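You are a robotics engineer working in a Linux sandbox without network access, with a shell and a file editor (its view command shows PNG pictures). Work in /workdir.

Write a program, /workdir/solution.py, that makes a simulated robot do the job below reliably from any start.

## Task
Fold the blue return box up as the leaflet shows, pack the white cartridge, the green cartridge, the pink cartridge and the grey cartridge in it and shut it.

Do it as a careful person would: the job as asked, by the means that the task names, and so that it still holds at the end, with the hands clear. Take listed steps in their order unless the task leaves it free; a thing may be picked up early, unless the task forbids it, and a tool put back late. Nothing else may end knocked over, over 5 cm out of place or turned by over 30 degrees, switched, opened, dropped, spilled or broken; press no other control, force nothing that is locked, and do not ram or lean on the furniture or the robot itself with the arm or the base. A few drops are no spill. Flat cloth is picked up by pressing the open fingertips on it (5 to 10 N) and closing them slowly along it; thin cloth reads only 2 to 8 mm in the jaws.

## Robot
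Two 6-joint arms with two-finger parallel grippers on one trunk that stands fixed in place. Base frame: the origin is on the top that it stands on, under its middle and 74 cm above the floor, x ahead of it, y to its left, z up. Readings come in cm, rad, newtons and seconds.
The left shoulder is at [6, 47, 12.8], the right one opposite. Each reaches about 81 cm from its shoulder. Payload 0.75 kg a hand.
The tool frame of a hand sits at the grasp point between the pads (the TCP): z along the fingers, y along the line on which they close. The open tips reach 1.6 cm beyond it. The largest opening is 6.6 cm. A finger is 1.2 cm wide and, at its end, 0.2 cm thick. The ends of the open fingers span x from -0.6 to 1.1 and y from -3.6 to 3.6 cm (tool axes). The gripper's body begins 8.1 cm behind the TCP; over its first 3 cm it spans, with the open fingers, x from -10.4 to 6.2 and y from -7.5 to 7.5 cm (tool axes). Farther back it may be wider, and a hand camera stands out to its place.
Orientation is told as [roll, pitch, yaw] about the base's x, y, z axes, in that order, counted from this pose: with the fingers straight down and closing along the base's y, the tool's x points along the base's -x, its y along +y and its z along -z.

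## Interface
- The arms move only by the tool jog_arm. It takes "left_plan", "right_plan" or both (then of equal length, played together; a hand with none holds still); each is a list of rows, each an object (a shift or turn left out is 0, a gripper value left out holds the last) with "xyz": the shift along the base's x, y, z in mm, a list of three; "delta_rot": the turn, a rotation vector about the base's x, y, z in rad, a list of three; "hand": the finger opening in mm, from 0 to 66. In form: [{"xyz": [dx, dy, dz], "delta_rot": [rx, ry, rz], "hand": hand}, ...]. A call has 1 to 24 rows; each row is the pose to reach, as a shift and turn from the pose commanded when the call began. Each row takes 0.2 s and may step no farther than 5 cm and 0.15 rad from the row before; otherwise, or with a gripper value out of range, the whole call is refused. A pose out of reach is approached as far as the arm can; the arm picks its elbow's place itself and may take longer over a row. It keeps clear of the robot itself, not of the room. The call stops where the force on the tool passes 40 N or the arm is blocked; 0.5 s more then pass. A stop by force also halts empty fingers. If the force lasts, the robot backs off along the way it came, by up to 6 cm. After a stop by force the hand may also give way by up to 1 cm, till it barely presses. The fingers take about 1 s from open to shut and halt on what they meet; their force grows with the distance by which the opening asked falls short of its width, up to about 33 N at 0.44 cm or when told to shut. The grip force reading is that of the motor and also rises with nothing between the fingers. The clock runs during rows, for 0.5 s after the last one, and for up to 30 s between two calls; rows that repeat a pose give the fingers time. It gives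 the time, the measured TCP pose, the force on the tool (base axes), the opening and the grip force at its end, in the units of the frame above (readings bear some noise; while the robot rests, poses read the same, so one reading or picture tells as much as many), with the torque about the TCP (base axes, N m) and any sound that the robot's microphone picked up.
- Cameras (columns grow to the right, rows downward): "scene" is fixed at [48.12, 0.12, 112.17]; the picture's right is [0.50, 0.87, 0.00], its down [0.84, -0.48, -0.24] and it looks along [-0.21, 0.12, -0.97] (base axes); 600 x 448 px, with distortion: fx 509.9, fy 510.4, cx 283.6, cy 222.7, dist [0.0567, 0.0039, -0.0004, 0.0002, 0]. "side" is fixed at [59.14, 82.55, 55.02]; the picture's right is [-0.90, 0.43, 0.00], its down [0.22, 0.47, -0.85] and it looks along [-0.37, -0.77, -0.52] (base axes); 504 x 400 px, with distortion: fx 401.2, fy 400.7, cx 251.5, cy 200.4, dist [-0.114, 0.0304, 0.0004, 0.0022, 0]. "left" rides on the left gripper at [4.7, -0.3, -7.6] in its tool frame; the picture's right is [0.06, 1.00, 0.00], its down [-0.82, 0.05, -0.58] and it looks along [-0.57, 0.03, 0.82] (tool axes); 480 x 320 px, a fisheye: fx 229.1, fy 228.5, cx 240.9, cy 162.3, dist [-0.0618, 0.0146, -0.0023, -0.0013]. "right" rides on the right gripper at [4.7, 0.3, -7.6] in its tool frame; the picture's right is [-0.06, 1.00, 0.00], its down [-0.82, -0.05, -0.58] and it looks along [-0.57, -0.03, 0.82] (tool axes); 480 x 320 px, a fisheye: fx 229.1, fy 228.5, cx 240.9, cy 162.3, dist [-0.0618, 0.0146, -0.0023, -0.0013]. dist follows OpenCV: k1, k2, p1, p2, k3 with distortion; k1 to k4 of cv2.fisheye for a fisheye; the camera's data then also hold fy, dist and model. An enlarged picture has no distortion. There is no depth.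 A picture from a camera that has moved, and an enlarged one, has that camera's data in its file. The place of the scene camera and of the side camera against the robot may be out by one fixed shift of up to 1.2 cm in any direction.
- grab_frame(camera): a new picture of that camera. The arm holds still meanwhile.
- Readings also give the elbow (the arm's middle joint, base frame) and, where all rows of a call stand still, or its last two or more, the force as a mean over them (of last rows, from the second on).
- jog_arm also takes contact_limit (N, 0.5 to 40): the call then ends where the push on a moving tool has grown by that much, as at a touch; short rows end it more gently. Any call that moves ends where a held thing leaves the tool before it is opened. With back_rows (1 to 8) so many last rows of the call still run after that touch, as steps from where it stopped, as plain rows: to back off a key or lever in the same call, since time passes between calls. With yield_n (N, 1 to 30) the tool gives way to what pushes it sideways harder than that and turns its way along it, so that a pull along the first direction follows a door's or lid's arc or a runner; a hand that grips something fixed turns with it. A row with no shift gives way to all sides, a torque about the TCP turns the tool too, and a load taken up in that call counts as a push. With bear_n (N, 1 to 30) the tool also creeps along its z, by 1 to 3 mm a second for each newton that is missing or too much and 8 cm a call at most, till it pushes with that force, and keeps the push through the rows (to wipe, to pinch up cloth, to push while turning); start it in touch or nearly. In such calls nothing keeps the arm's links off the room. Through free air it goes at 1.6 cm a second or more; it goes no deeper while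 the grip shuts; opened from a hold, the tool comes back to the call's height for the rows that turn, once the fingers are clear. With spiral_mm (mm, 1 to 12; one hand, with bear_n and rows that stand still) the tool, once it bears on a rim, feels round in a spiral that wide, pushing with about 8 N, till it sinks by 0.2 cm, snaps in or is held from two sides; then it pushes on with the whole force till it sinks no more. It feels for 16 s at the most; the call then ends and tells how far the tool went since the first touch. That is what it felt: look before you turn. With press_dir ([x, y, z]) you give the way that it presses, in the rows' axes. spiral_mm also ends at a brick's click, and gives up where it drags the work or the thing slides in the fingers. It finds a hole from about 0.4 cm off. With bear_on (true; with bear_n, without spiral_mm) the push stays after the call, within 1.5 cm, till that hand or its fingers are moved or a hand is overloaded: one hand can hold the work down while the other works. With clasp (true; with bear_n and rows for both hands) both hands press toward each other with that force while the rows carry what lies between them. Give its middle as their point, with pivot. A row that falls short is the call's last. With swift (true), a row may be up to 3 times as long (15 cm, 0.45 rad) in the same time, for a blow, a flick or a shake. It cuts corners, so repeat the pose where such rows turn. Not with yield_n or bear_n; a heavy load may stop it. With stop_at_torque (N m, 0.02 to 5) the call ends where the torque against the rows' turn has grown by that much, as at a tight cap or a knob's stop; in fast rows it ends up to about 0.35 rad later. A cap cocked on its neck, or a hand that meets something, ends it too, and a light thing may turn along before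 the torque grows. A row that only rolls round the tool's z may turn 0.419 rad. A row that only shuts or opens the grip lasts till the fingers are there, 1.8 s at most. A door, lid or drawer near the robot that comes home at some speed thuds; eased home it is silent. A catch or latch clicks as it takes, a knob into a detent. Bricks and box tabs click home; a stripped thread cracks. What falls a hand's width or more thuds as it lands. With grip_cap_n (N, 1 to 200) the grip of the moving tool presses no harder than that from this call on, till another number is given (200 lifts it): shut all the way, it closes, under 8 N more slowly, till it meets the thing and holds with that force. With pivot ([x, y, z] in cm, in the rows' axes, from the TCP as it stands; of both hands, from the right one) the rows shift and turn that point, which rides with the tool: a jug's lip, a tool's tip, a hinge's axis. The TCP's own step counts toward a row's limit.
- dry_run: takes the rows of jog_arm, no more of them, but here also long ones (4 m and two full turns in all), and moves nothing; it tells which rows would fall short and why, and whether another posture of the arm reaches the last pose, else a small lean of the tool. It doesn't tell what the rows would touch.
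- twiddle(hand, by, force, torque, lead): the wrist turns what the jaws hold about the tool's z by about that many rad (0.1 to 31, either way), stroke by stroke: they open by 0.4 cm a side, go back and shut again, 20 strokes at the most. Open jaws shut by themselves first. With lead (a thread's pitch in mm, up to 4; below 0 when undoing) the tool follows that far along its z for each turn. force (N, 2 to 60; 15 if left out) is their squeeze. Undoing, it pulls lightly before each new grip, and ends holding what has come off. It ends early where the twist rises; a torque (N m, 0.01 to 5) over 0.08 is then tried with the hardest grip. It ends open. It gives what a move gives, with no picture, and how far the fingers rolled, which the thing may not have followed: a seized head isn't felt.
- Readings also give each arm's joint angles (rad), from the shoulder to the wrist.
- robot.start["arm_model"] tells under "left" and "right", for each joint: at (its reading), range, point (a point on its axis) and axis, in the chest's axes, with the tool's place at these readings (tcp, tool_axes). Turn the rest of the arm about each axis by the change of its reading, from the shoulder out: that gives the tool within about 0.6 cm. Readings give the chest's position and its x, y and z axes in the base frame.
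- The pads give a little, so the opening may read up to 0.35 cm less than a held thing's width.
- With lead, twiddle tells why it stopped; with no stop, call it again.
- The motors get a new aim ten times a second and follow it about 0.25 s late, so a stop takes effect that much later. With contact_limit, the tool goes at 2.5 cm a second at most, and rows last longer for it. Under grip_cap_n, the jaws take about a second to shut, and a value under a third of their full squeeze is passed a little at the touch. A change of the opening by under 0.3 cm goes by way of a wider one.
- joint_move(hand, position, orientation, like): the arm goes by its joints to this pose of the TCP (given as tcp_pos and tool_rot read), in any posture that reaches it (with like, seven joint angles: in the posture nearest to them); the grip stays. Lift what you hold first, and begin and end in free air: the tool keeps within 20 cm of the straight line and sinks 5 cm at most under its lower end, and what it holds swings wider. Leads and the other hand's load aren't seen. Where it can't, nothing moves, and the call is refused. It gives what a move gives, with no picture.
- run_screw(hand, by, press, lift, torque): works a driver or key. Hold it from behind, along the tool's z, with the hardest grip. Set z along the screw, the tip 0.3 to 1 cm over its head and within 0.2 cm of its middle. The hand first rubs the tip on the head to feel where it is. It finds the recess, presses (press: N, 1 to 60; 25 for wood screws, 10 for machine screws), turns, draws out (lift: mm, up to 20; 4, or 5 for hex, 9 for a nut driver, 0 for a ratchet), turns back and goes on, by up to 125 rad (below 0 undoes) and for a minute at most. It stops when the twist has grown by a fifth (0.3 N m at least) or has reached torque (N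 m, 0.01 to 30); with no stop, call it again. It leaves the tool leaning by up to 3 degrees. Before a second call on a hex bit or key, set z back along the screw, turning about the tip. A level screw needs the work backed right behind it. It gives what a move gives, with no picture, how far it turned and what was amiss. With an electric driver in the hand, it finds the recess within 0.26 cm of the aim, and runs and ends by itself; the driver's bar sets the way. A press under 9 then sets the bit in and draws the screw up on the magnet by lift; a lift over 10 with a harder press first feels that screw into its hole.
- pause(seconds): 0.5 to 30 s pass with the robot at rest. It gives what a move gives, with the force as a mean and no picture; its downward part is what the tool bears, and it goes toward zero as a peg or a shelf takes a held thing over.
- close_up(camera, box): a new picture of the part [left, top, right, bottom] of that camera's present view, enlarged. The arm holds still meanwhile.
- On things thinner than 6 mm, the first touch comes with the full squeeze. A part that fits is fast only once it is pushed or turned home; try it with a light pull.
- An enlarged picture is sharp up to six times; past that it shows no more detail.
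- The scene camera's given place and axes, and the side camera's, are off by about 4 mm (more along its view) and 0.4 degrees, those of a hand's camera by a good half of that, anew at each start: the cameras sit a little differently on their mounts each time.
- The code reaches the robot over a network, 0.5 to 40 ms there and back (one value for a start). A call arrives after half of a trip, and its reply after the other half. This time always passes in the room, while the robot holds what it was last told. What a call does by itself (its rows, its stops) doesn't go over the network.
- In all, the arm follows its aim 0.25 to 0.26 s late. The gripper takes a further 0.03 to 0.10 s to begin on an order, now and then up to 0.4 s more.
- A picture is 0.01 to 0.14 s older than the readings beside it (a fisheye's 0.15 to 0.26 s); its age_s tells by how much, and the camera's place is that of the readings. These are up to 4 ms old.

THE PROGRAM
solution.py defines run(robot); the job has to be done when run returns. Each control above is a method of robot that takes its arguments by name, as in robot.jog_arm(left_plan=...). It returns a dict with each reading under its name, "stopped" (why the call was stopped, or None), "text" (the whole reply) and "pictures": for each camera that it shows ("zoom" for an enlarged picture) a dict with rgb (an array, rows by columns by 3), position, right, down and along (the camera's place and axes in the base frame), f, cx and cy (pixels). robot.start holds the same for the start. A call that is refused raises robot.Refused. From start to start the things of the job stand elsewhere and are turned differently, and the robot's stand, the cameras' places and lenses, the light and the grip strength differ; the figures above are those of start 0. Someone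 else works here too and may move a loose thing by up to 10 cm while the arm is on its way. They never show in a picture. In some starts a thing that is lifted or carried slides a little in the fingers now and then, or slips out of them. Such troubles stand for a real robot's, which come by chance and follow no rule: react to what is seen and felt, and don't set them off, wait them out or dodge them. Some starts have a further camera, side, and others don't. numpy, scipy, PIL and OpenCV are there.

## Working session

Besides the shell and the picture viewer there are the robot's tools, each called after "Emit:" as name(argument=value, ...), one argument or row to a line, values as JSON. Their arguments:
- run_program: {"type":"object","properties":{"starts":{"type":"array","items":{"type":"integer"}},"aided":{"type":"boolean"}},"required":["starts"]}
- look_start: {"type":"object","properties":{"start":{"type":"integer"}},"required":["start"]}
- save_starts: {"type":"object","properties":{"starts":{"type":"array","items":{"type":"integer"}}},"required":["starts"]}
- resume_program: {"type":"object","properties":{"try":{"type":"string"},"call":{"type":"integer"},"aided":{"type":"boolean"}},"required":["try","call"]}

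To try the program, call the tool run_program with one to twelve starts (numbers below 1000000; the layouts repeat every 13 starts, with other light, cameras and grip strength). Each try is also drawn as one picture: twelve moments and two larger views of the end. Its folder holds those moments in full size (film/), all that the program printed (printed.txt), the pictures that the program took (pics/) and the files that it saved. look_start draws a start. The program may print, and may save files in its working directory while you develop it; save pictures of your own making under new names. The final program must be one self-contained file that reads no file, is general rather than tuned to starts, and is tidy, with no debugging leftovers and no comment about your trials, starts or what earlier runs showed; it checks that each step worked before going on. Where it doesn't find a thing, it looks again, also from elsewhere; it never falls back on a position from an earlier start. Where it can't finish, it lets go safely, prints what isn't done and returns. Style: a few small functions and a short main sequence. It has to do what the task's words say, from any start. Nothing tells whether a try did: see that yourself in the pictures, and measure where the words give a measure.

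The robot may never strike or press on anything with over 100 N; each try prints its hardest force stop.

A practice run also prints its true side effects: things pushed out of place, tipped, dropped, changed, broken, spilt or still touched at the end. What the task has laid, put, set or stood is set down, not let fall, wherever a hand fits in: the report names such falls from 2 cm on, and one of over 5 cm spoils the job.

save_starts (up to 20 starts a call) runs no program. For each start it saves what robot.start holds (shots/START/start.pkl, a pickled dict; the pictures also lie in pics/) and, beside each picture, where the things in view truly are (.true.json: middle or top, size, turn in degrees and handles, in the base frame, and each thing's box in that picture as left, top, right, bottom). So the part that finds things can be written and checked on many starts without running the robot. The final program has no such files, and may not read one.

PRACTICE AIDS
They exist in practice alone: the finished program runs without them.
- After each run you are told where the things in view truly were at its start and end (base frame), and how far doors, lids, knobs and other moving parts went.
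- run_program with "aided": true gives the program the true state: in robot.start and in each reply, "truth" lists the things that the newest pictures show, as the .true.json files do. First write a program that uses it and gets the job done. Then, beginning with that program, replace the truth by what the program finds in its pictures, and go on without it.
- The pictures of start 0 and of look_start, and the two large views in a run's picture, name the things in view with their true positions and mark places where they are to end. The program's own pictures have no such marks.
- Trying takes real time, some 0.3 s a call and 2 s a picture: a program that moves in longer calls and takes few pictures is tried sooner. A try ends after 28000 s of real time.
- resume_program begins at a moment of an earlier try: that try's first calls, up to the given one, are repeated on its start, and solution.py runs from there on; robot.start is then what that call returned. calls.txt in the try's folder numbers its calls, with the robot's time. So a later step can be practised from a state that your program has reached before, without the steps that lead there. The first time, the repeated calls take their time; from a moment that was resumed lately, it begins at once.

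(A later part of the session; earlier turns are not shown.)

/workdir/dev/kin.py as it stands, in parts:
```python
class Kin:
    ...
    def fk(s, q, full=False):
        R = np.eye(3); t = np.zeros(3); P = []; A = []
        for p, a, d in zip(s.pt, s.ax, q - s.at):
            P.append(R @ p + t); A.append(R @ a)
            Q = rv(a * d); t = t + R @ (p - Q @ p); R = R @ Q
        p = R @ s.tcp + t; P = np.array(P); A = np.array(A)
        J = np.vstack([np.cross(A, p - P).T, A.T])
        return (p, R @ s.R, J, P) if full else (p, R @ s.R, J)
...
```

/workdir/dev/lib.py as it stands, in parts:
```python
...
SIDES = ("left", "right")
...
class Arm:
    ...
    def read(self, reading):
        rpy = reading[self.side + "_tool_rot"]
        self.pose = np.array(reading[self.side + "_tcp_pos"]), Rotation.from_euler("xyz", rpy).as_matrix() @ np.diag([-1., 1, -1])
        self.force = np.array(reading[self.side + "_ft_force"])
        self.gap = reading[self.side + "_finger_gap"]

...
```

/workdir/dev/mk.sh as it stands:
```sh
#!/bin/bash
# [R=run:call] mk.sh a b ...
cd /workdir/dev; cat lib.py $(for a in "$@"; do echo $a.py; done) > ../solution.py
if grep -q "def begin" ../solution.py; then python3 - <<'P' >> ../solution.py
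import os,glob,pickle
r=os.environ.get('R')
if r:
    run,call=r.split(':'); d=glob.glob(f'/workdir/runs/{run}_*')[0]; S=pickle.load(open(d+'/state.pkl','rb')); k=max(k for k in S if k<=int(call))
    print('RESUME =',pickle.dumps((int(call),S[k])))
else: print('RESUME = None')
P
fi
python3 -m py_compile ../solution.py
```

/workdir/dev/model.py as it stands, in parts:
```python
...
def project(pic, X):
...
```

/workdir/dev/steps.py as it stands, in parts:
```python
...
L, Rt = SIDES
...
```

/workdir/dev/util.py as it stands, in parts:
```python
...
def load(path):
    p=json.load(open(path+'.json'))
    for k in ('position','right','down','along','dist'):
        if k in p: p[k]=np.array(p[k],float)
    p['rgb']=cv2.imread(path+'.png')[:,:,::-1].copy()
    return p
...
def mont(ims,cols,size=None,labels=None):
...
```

View /workdir/view/cal0.png

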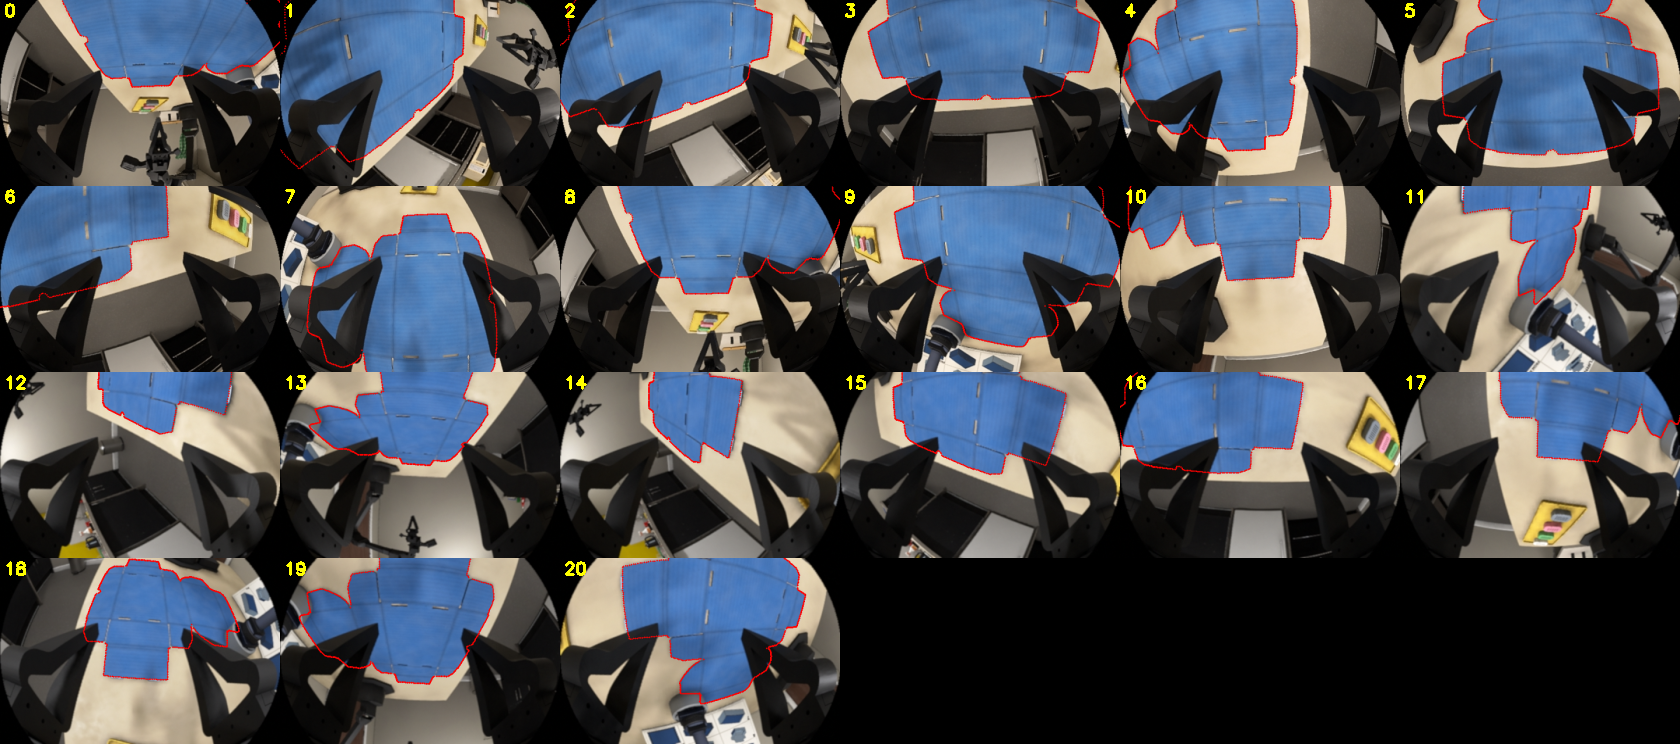

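```bash
cd /workdir/dev; cat > c3.py <<'E'
import pickle,sys
exec(open('/workdir/dev/lib.py').read()); rv=rot; logR=rotvec; exec(open('/workdir/dev/kin.py').read())
np.set_printoptions(precision=2, suppress=True, linewidth=200)
def design(K,q,Rt,mode):
    p,R,J,P=K.fk(q,True); cols=[J]
    if 'c' in mode:
        cam=Rt@[4.7,0,-7.6]
        cols.append(np.vstack([np.c_[Rt,np.cross(Rt.T,-cam).T],np.c_[np.zeros((3,3)),Rt]]))
    if 'g' in mode:
        # gravity torque: masses at elbow, wrist, hand
        tau=np.zeros(6); A=J[3:].T
        for j in range(6):
            for m,c,after in ((1.,P[2],2),(.8,P[3],3),(.9,p-13*R[:,2]-1.5*R[:,0],6)):
                if j<after: tau[j]+=np.cross(c-P[j],-m*9.81*Z)@A[j]/100
        cols.append((J*tau)[:,[1,2,3,4]])
    if 'b' in mode: cols.append(np.eye(6)[:,:3])
    return np.hstack(cols)
for st in sys.argv[1:]:
    out,model,chest=pickle.load(open(f'/workdir/dev/cal{st}.pkl','rb'))
    for side in SIDES:
        K=Kin(model[side],np.array(chest)); D=[o for o in out if o[0]==side and o[5]>200]
        for mode in ('','c','cg','cb','cgb'):
            W=np.array([1,1,1,15,15,15.])
            A=np.vstack([design(K,o[1],o[3],mode)*W[:,None] for o in D]); y=np.concatenate([o[4]*W for o in D])
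            pri=np.r_[[.1]*6,([.3]*3+[.01]*3)*('c' in mode),[.02]*4*('g' in mode),[1]*3*('b' in mode)]
            x=np.linalg.solve(A.T@A+np.diag((.1/pri)**2),A.T@y); r=(y-A@x).reshape(-1,6)/W
            print(st,side[0],f'{mode:3}',len(D),'raw',np.abs(y.reshape(-1,6)[:,:3]).max().round(2),'rms',r[:,:3].std(0),'max',np.abs(r[:,:3]).max().round(2),np.degrees(r[:,3:].std(0)),'|',np.degrees(x[:6]).round(1),x[6:9],np.degrees(x[9:16] if 'g' in mode else x[9:12]).round(1),x[-3:] if 'b' in mode else '')
E
python3 c3.py 0 1 5 8
```

```text
0 l     17 raw 0.51 rms [0.05 0.11 0.12] max 0.3 [0.3  0.2  0.18] | [-0.2 -0.7  0.6  0.2 -0.1  1.5] [] [] 
0 l c   17 raw 0.51 rms [0.03 0.11 0.11] max 0.37 [0.28 0.15 0.1 ] | [-0.1 -0.6  0.5  0.3 -0.1  1.4] [ 0.06  0.03 -0.07] [-0.2 -0.2 -0. ] 
0 l cg  17 raw 0.51 rms [0.04 0.11 0.08] max 0.36 [0.31 0.16 0.09] | [-0.1 -1.   0.6  0.2 -0.1  1.5] [ 0.05  0.02 -0.06] [-0.1 -0.2 -0.   0.  -0.   0.2 -0. ] 
0 l cb  17 raw 0.51 rms [0.04 0.09 0.07] max 0.25 [0.27 0.12 0.1 ] | [-0.1  0.1 -0.2  0.1 -0.2  1.5] [0.07 0.02 0.07] [-0.1 -0.2 -0. ] [-0.21  0.35  0.28]
0 l cgb 17 raw 0.51 rms [0.04 0.08 0.07] max 0.26 [0.26 0.13 0.09] | [-0.2  0.5  0.1  0.2 -0.2  1.4] [0.07 0.02 0.14] [-0.1 -0.2 -0.  -0.  -0.1  0.1 -0.1] [-0.28  0.42  0.4 ]
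0 r     18 raw 1.65 rms [0.24 0.15 0.09] max 0.67 [0.31 0.28 0.38] | [ 1.4 -0.4 -0.2 -3.5 -0.2  2.1] [] [] 
0 r c   18 raw 1.65 rms [0.17 0.11 0.09] max 0.5 [0.31 0.27 0.33] | [ 1.5  0.1 -0.3 -3.5 -0.2  2. ] [ 0.18 -0.03 -0.32] [-0.  -0.1  0. ] 
0 r cg  18 raw 1.65 rms [0.14 0.1  0.09] max 0.33 [0.32 0.33 0.3 ] | [ 1.4  0.3  1.4 -3.5 -0.1  1.9] [ 0.18 -0.02 -0.31] [-0.  -0.1  0.  -0.  -0.4 -0.4  0.2] 
0 r cb  18 raw 1.65 rms [0.14 0.11 0.08] max 0.39 [0.25 0.23 0.21] | [ 1.   0.1  0.2 -3.4 -0.4  1.4] [ 0.16 -0.07 -0.26] [-0.  -0.1  0. ] [-0.08  0.36  0.36]
0 r cgb 18 raw 1.65 rms [0.11 0.11 0.09] max 0.28 [0.24 0.3  0.2 ] | [ 0.9  0.4  1.7 -3.4 -0.3  1.3] [ 0.15 -0.05 -0.18] [-0.  -0.1  0.  -0.  -0.4  0.1  0.4] [-0.16  0.3   0.43]
1 l     19 raw 0.84 rms [0.23 0.19 0.16] max 0.52 [0.25 0.23 0.15] | [ 0.2 -0.2 -0.2 -1.7  0.6  1.3] [] [] 
1 l c   19 raw 0.84 rms [0.05 0.08 0.05] max 0.25 [0.26 0.16 0.1 ] | [ 0.4  0.  -0.3 -1.8  0.7  1.4] [-0.27 -0.11 -0.17] [ 0.1 -0.1  0. ] 
1 l cg  19 raw 0.84 rms [0.05 0.08 0.05] max 0.25 [0.26 0.14 0.1 ] | [ 0.3  0.2 -0.2 -1.8  0.8  1.4] [-0.27 -0.12 -0.19] [ 0.2 -0.1  0.  -0.  -0.  -0.1 -0.2] 
1 l cb  19 raw 0.84 rms [0.05 0.07 0.05] max 0.23 [0.27 0.13 0.09] | [ 0.5 -0.2 -0.  -1.8  0.7  1.5] [-0.28 -0.1  -0.09] [ 0.2 -0.2  0. ] [0.23 0.03 0.07]
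1 l cgb 19 raw 0.84 rms [0.05 0.07 0.05] max 0.22 [0.26 0.14 0.09] | [ 0.5  0.   0.2 -1.8  0.7  1.5] [-0.27 -0.11 -0.07] [ 0.2 -0.2  0.  -0.  -0.1  0.2 -0.1] [0.18 0.07 0.13]
1 r     18 raw 0.55 rms [0.2  0.25 0.13] max 0.56 [0.35 0.34 0.21] | [-0.4  0.3 -0.3  0.7  0.4 -1.9] [] [] 
1 r c   18 raw 0.55 rms [0.09 0.13 0.07] max 0.31 [0.28 0.29 0.21] | [-0.4  0.1 -0.3  0.7  0.6 -1.8] [-0.19  0.16  0.12] [-0.4 -0.1 -0.1] 
1 r cg  18 raw 0.55 rms [0.09 0.12 0.07] max 0.31 [0.3  0.28 0.2 ] | [-0.4  0.2  0.1  0.6  0.6 -1.8] [-0.18  0.16  0.1 ] [-0.3 -0.  -0.1 -0.  -0.1 -0.7  0.2] 
1 r cb  18 raw 0.55 rms [0.1  0.12 0.07] max 0.31 [0.27 0.25 0.17] | [-0.3  0.2 -0.1  0.7  0.5 -1.8] [-0.19  0.15  0.22] [-0.4 -0.1 -0.1] [ 0.1  -0.05  0.22]
1 r cgb 18 raw 0.55 rms [0.1  0.12 0.07] max 0.3 [0.27 0.27 0.17] | [-0.4  0.3  0.4  0.6  0.5 -1.8] [-0.19  0.15  0.24] [-0.3 -0.1 -0.1 -0.  -0.2 -0.3  0.5] [ 0.05 -0.07  0.24]
5 l     20 raw 0.9 rms [0.14 0.12 0.09] max 0.43 [0.23 0.27 0.12] | [-0.5 -0.  -0.1  0.5  0.8  0. ] [] [] 
5 l c   20 raw 0.9 rms [0.07 0.08 0.09] max 0.28 [0.23 0.26 0.1 ] | [-0.5 -0.1  0.   0.5  0.8  0. ] [-0.15  0.04  0.03] [ 0.1 -0.1 -0. ] 
5 l cg  20 raw 0.9 rms [0.07 0.08 0.07] max 0.25 [0.24 0.27 0.11] | [-0.5 -0.3  0.2  0.5  0.8  0. ] [-0.15  0.04  0.06] [ 0.1 -0.1 -0.   0.  -0.   0.   0.2] 
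5 l cb  20 raw 0.9 rms [0.06 0.07 0.06] max 0.22 [0.24 0.19 0.11] | [-0.3  0.2 -0.4  0.4  0.8  0.3] [-0.14  0.03  0.07] [ 0.1 -0.1 -0. ] [0.06 0.28 0.08]
5 l cgb 20 raw 0.9 rms [0.06 0.07 0.06] max 0.23 [0.22 0.18 0.11] | [-0.3  0.4 -0.3  0.4  0.8  0.3] [-0.14  0.03  0.08] [ 0.1 -0.1 -0.  -0.  -0.  -0.1  0.2] [0.02 0.31 0.11]
5 r     19 raw 1.59 rms [0.33 0.4  0.24] max 0.74 [0.48 0.3  0.25] | [ 0.5 -1.8  1.2  0.4 -2.3  0.2] [] [] 
5 r c   19 raw 1.59 rms [0.13 0.17 0.15] max 0.37 [0.36 0.29 0.17] | [ 0.6 -0.8  1.   0.4 -2.3  0. ] [ 0.37  0.12 -0.69] [-0.2 -0.1 -0. ] 
5 r cg  19 raw 1.59 rms [0.13 0.17 0.08] max 0.34 [0.33 0.3  0.18] | [ 0.6 -1.7  1.1  0.3 -2.3  0.2] [ 0.37  0.11 -0.63] [-0.2 -0.1 -0.   0.1 -0.   0.3  0.9] 
5 r cb  19 raw 1.59 rms [0.1  0.11 0.07] max 0.25 [0.33 0.26 0.15] | [-0.3  0.6 -0.4  0.1 -2.2 -0.6] [ 0.35  0.15 -0.53] [-0.2 -0.  -0.1] [-1.05 -0.11  0.3 ]
5 r cgb 19 raw 1.59 rms [0.09 0.1  0.07] max 0.23 [0.34 0.29 0.15] | [-0.4  1.  -0.6  0.  -2.2 -0.7] [ 0.35  0.14 -0.52] [-0.2  0.  -0.1 -0.   0.  -0.5  0.5] [-1.16 -0.13  0.34]
8 l     20 raw 0.8 rms [0.1  0.11 0.1 ] max 0.28 [0.27 0.18 0.15] | [ 0.1 -0.6  0.1 -1.7  1.1  0.4] [] [] 
8 l c   20 raw 0.8 rms [0.04 0.08 0.06] max 0.28 [0.24 0.16 0.12] | [ 0.3 -0.1 -0.2 -1.7  1.1  0.4] [-0.08 -0.   -0.35] [-0.2 -0.1 -0. ] 
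8 l cg  20 raw 0.8 rms [0.04 0.08 0.06] max 0.27 [0.26 0.15 0.12] | [ 0.3 -0.  -0.2 -1.7  1.1  0.3] [-0.07 -0.01 -0.37] [-0.2 -0.1  0.  -0.  -0.  -0.2 -0.4] 
8 l cb  20 raw 0.8 rms [0.06 0.07 0.06] max 0.23 [0.25 0.12 0.09] | [ 0.6 -0.1 -0.1 -1.7  1.   0.5] [-0.08  0.01 -0.22] [-0.2 -0.1 -0. ] [0.25 0.15 0.17]
8 l cgb 20 raw 0.8 rms [0.05 0.07 0.06] max 0.23 [0.25 0.13 0.09] | [ 0.6 -0.1  0.2 -1.6  1.   0.5] [-0.08  0.   -0.2 ] [-0.2 -0.1 -0.   0.  -0.1  0.3 -0.2] [0.25 0.15 0.19]
8 r     18 raw 1.69 rms [0.2  0.13 0.11] max 0.33 [0.29 0.41 0.21] | [ 2.2 -0.3 -0.  -3.2 -1.9  3.3] [] [] 
8 r c   18 raw 1.69 rms [0.16 0.14 0.09] max 0.34 [0.29 0.35 0.21] | [ 2.2 -0.3 -0.  -3.2 -1.9  3.3] [ 0.03  0.14 -0.04] [ 0.2  0.  -0. ] 
8 r cg  18 raw 1.69 rms [0.14 0.14 0.07] max 0.31 [0.26 0.31 0.23] | [ 2.2 -0.9  1.2 -3.2 -1.8  3.4] [0.02 0.15 0.05] [ 0.2 -0.  -0.   0.1 -0.3  0.6  1.3] 
8 r cb  18 raw 1.69 rms [0.1  0.1  0.06] max 0.25 [0.23 0.2  0.14] | [ 1.   0.7 -0.8 -3.4 -1.8  2.3] [-0.    0.16 -0.03] [ 0.2  0.1 -0. ] [-0.97  0.29  0.17]
8 r cgb 18 raw 1.69 rms [0.08 0.09 0.06] max 0.24 [0.24 0.25 0.12] | [ 0.9  1.  -0.4 -3.4 -1.8  2.2] [-0.    0.16  0.03] [ 0.2  0.1 -0.  -0.  -0.2 -0.   0.7] [-1.06  0.25  0.25]
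```

```bash
cd /workdir
cd dev; cat > c4.py <<'E'
import pickle,sys,json,glob
exec(open('/workdir/dev/lib.py').read()); exec(open('/workdir/dev/model.py').read())
from util import mont
np.set_printoptions(precision=2, suppress=True, linewidth=200)
ims=[]
for side in SIDES:
  for st in (0,1,5,8):
    data,*_=pickle.load(open(f'/workdir/runs/065_start{st}/cal.pkl','rb'))
    D=[d for d in data if d[0]==side]
    m=np.percentile([d[1]['pictures'][side]['rgb'].max(2) for d in D],85,axis=0).astype(np.uint8)
    s,r,last=D[0]; pic=r['pictures'][side]; p=np.array(last[side+'_tcp_pos']); R=Rotation.from_euler("xyz",last[side+'_tool_rot']).as_matrix()@np.diag([-1.,1,-1])
    g=last[side+'_finger_gap']
    print(side,st,g,(pic['position']-p)@R,pic['along']@R,pic['f'],pic['cx'],pic['cy'])
    k=5; x0,y0=130,90
    im=cv2.cvtColor(cv2.resize(m[y0:y0+70,x0:x0+220],None,fx=k,fy=k,interpolation=cv2.INTER_CUBIC),cv2.COLOR_GRAY2BGR)
    for sx in (-.6,1.1,.6):
        for sy in (-1,1):
            u=project(pic,p+R@[sx,sy*g/2,1.6]); cv2.circle(im,tuple(np.round((u-[x0,y0]+.5)*k).astype(int)),3,(0,0,255),-1)
    ims.append(im)
cv2.imwrite('/workdir/view/a.png',mont(ims,2,800,['l0','l1','l5','l8','r0','r1','r5','r8']))
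for st in range(13):
    s=pickle.load(open(f'/workdir/shots/{st}/start.pkl','rb')); p=s['pictures']['scene']; print(st,list(s['pictures']),p['position'],p['along'],p['f'],p['rgb'].shape, s['left_tcp_pos'], s['right_tcp_pos'], s['arm_model']['left']['point'][1], s['chest position'])
E
python3 c4.py
```

```text
left 0 6.6 [ 4.68 -0.36 -7.47] [-0.57  0.03  0.82] 229.1 240.9 162.3
left 1 6.59 [ 4.73 -0.32 -7.54] [-0.57  0.03  0.82] 229.1 240.9 162.3
left 5 6.57 [ 4.71 -0.31 -7.49] [-0.57  0.03  0.82] 229.1 240.9 162.3
left 8 6.6 [ 4.72 -0.32 -7.48] [-0.57  0.03  0.82] 229.1 240.9 162.3
right 0 6.55 [ 4.79  0.28 -7.43] [-0.57 -0.04  0.82] 229.1 240.9 162.3
right 1 6.59 [ 4.75  0.29 -7.45] [-0.57 -0.03  0.82] 229.1 240.9 162.3
right 5 6.59 [ 4.76  0.24 -7.49] [-0.58 -0.04  0.82] 229.1 240.9 162.3
right 8 6.55 [ 4.77  0.24 -7.47] [-0.57 -0.03  0.82] 229.1 240.9 162.3
0 ['scene', 'right', 'left', 'side'] [ 48.12   0.12 112.17] [-0.21  0.12 -0.97] 509.9 (448, 600, 3) [32.72, 41.5, 31.62] [39.57, -46.96, 20.44] [6.0, 47.0, 0.0] [-0.03, 0.0, 12.82]
1 ['scene', 'right', 'left', 'side'] [ 44.97 -24.45 107.11] [-0.17  0.32 -0.93] 482.2 (448, 600, 3) [38.54, 43.37, 26.02] [39.58, -46.99, 20.43] [6.0, 47.0, 0.0] [0.0, 0.0, 12.8]
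2 ['scene', 'right', 'left', 'side'] [ 48.73  -0.3  112.58] [-0.24  0.14 -0.96] 517.5 (448, 600, 3) [28.22, 30.94, 33.67] [39.58, -47.02, 20.44] [6.0, 47.0, 0.0] [0.0, 0.01, 12.79]
3 ['scene', 'right', 'left', 'side'] [ 39.05   1.52 110.29] [-0.1   0.1  -0.99] 507.0 (448, 600, 3) [32.54, 49.78, 23.44] [39.59, -46.99, 20.46] [6.0, 47.0, 0.0] [0.0, 0.01, 12.83]
4 ['scene', 'right', 'left', 'side'] [ 65.    -0.24 107.21] [-0.39  0.18 -0.9 ] 600.5 (448, 600, 3) [32.92, 36.53, 23.49] [39.57, -46.97, 20.42] [6.0, 47.0, 0.0] [0.0, -0.0, 12.79]
5 ['scene', 'right', 'left', 'side'] [ 33.59 -16.68 114.  ] [-0.1   0.23 -0.97] 452.0 (448, 600, 3) [34.34, 37.69, 30.99] [39.6, -47.01, 20.44] [6.0, 47.0, 0.0] [0.0, 0.0, 12.79]
6 ['scene', 'right', 'left', 'side'] [ 32.85   7.44 116.17] [-0.09  0.06 -0.99] 531.4 (448, 600, 3) [34.98, 40.5, 25.98] [39.59, -47.03, 20.49] [6.0, 47.0, 0.0] [0.02, 0.01, 12.81]
7 ['scene', 'right', 'left', 'side'] [ 46.95  10.02 110.28] [-0.25 -0.02 -0.97] 509.4 (448, 600, 3) [37.96, 42.74, 24.55] [39.6, -46.98, 20.4] [6.0, 47.0, 0.0] [-0.0, -0.01, 12.8]
8 ['scene', 'right', 'left', 'side'] [ 44.49  -0.24 109.67] [-0.22  0.11 -0.97] 480.6 (448, 600, 3) [36.91, 46.23, 30.95] [39.58, -46.97, 20.47] [6.0, 47.0, 0.0] [0.02, 0.01, 12.8]
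9 ['scene', 'right', 'left', 'side'] [ 54.81 -23.58 141.23] [-0.22  0.21 -0.95] 615.1 (448, 600, 3) [31.2, 48.67, 28.56] [39.58, -46.94, 20.47] [6.0, 47.0, 0.0] [-0.0, 0.02, 12.81]
10 ['scene', 'right', 'left', 'side'] [ 45.57  -1.57 111.81] [-0.12  0.12 -0.99] 439.2 (448, 600, 3) [35.6, 44.18, 24.69] [28.97, 1.21, 20.47] [6.0, 47.0, 0.0] [-0.0, -0.0, 12.81]
11 ['scene', 'right', 'left', 'side'] [ 36.57  -4.82 113.61] [-0.09  0.09 -0.99] 482.3 (448, 600, 3) [32.72, 40.16, 33.08] [39.6, -46.98, 20.47] [6.0, 47.0, 0.0] [0.03, -0.01, 12.8]
12 ['scene', 'right', 'left', 'side'] [27.96  3.23 99.26] [-0.07  0.06 -1.  ] 444.8 (448, 600, 3) [33.34, 37.8, 24.82] [28.96, 0.05, 20.42] [6.0, 47.0, 0.0] [0.01, -0.01, 12.8]
```

View /workdir/view/a.png

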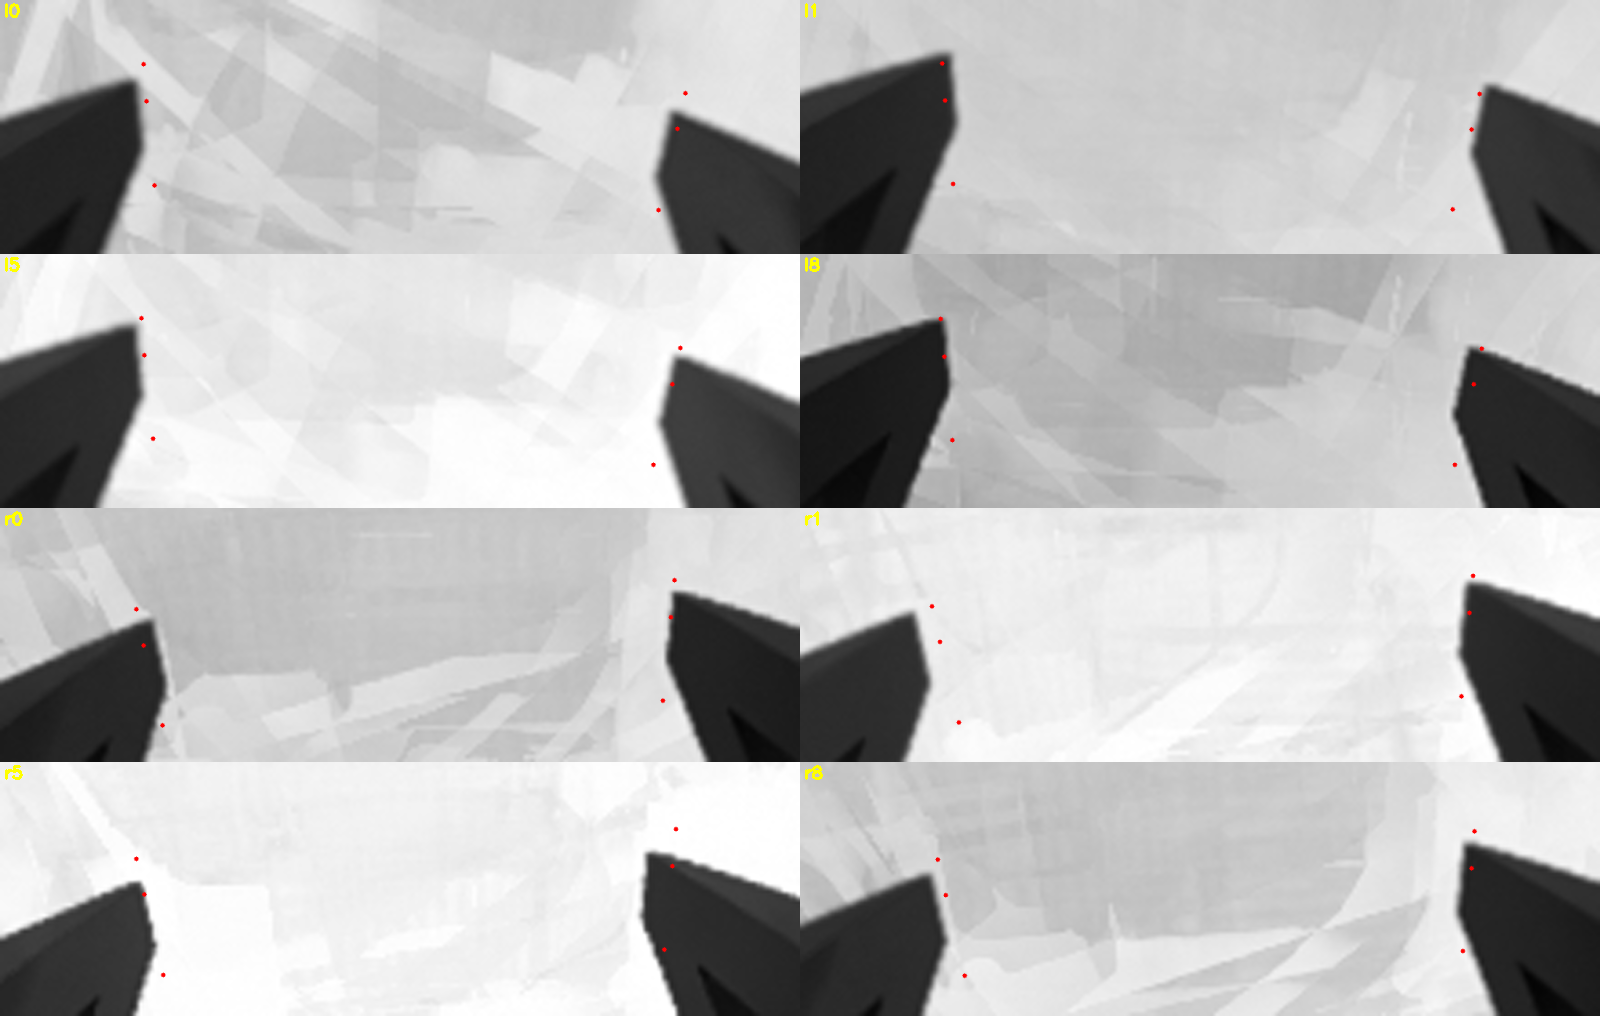

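```bash
cd /workdir; df -h . | tail -1; du -sh runs; ls runs/064_start0/pics | tail -6; cat runs/064_start0/pics/761_zoom.json; python3 -c "
import cv2
for f in ('761','763'): print(cv2.imread('/workdir/runs/064_start0/pics/%s_zoom.png'%f).shape)
import pickle
data,*_=pickle.load(open('/workdir/runs/065_start0/cal.pkl','rb')); print(data[0][1].keys()); print(data[0][1]['text'][:600]); print(data[0][2]['text'])
"; grep -h -i "click" runs/05[67]_start0/printed.txt | head -5
```

```text
/dev/vda        252G  2.1G   80G   3% /
703M	runs
761_zoom.json
761_zoom.png
762_side.json
762_side.png
763_zoom.json
763_zoom.png
{"position": [48.12, 0.12, 112.17], "right": [0.4978, 0.8673, 0.0], "down": [0.8415, -0.4831, -0.2418], "along": [-0.2097, 0.1204, -0.9703], "f": 1989.6, "cx": 451.7, "cy": -5.3, "age_s": 0.043}(447, 600, 3)
(396, 504, 3)
dict_keys(['stopped', 'text', 'taken', 'truth', 'pictures'])
taken
t: 24.6
left_tcp_pos: [27.64, 4.3, 13.21]
left_tool_rot: [-0.32, -0.011, 0.007]
left_ft_force: [5.5, -9.4, -1.1]
left_mean force: [5.13, -9.37, -1.45]
left_wrist_torque: [-0.25, -0.08, 0.1]
left_finger_gap: 6.6
left_finger_force: 0.0
left_joint angles: [1.04, 0.257, 0.0, 1.59, 0.176, 1.019, 0.972]
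left_elbow: [12.83, 35.5, 40.11]
right_tcp_pos: [30.4, -22.73, 13.16]
right_tool_rot: [0.007, -0.693, 1.498]
right_ft_force: [-0.4, 0.5, -5.6]
right_mean force: [-0.69, 0.09, -4.99]
right_wrist_torque: [-0.01, 0.2, 0.22]
right_finger_gap: 6.55
right_finger_force: 0.0
right_joint angles: [0.456, -0.19, 0.0, 2.278, -2.316, -0.855, 1.597]
right_elbow: [6.23, -46.65, 43.36]
chest position: [-0.03, 0.0, 12.82]
chest axes: [[1.0, 0.0, 0.0], [0.0, 1.0, 0.0], [0.0, 0.0, 1.0]]
  ! 362 heard: click, click
  ! 382 heard: click, click
```

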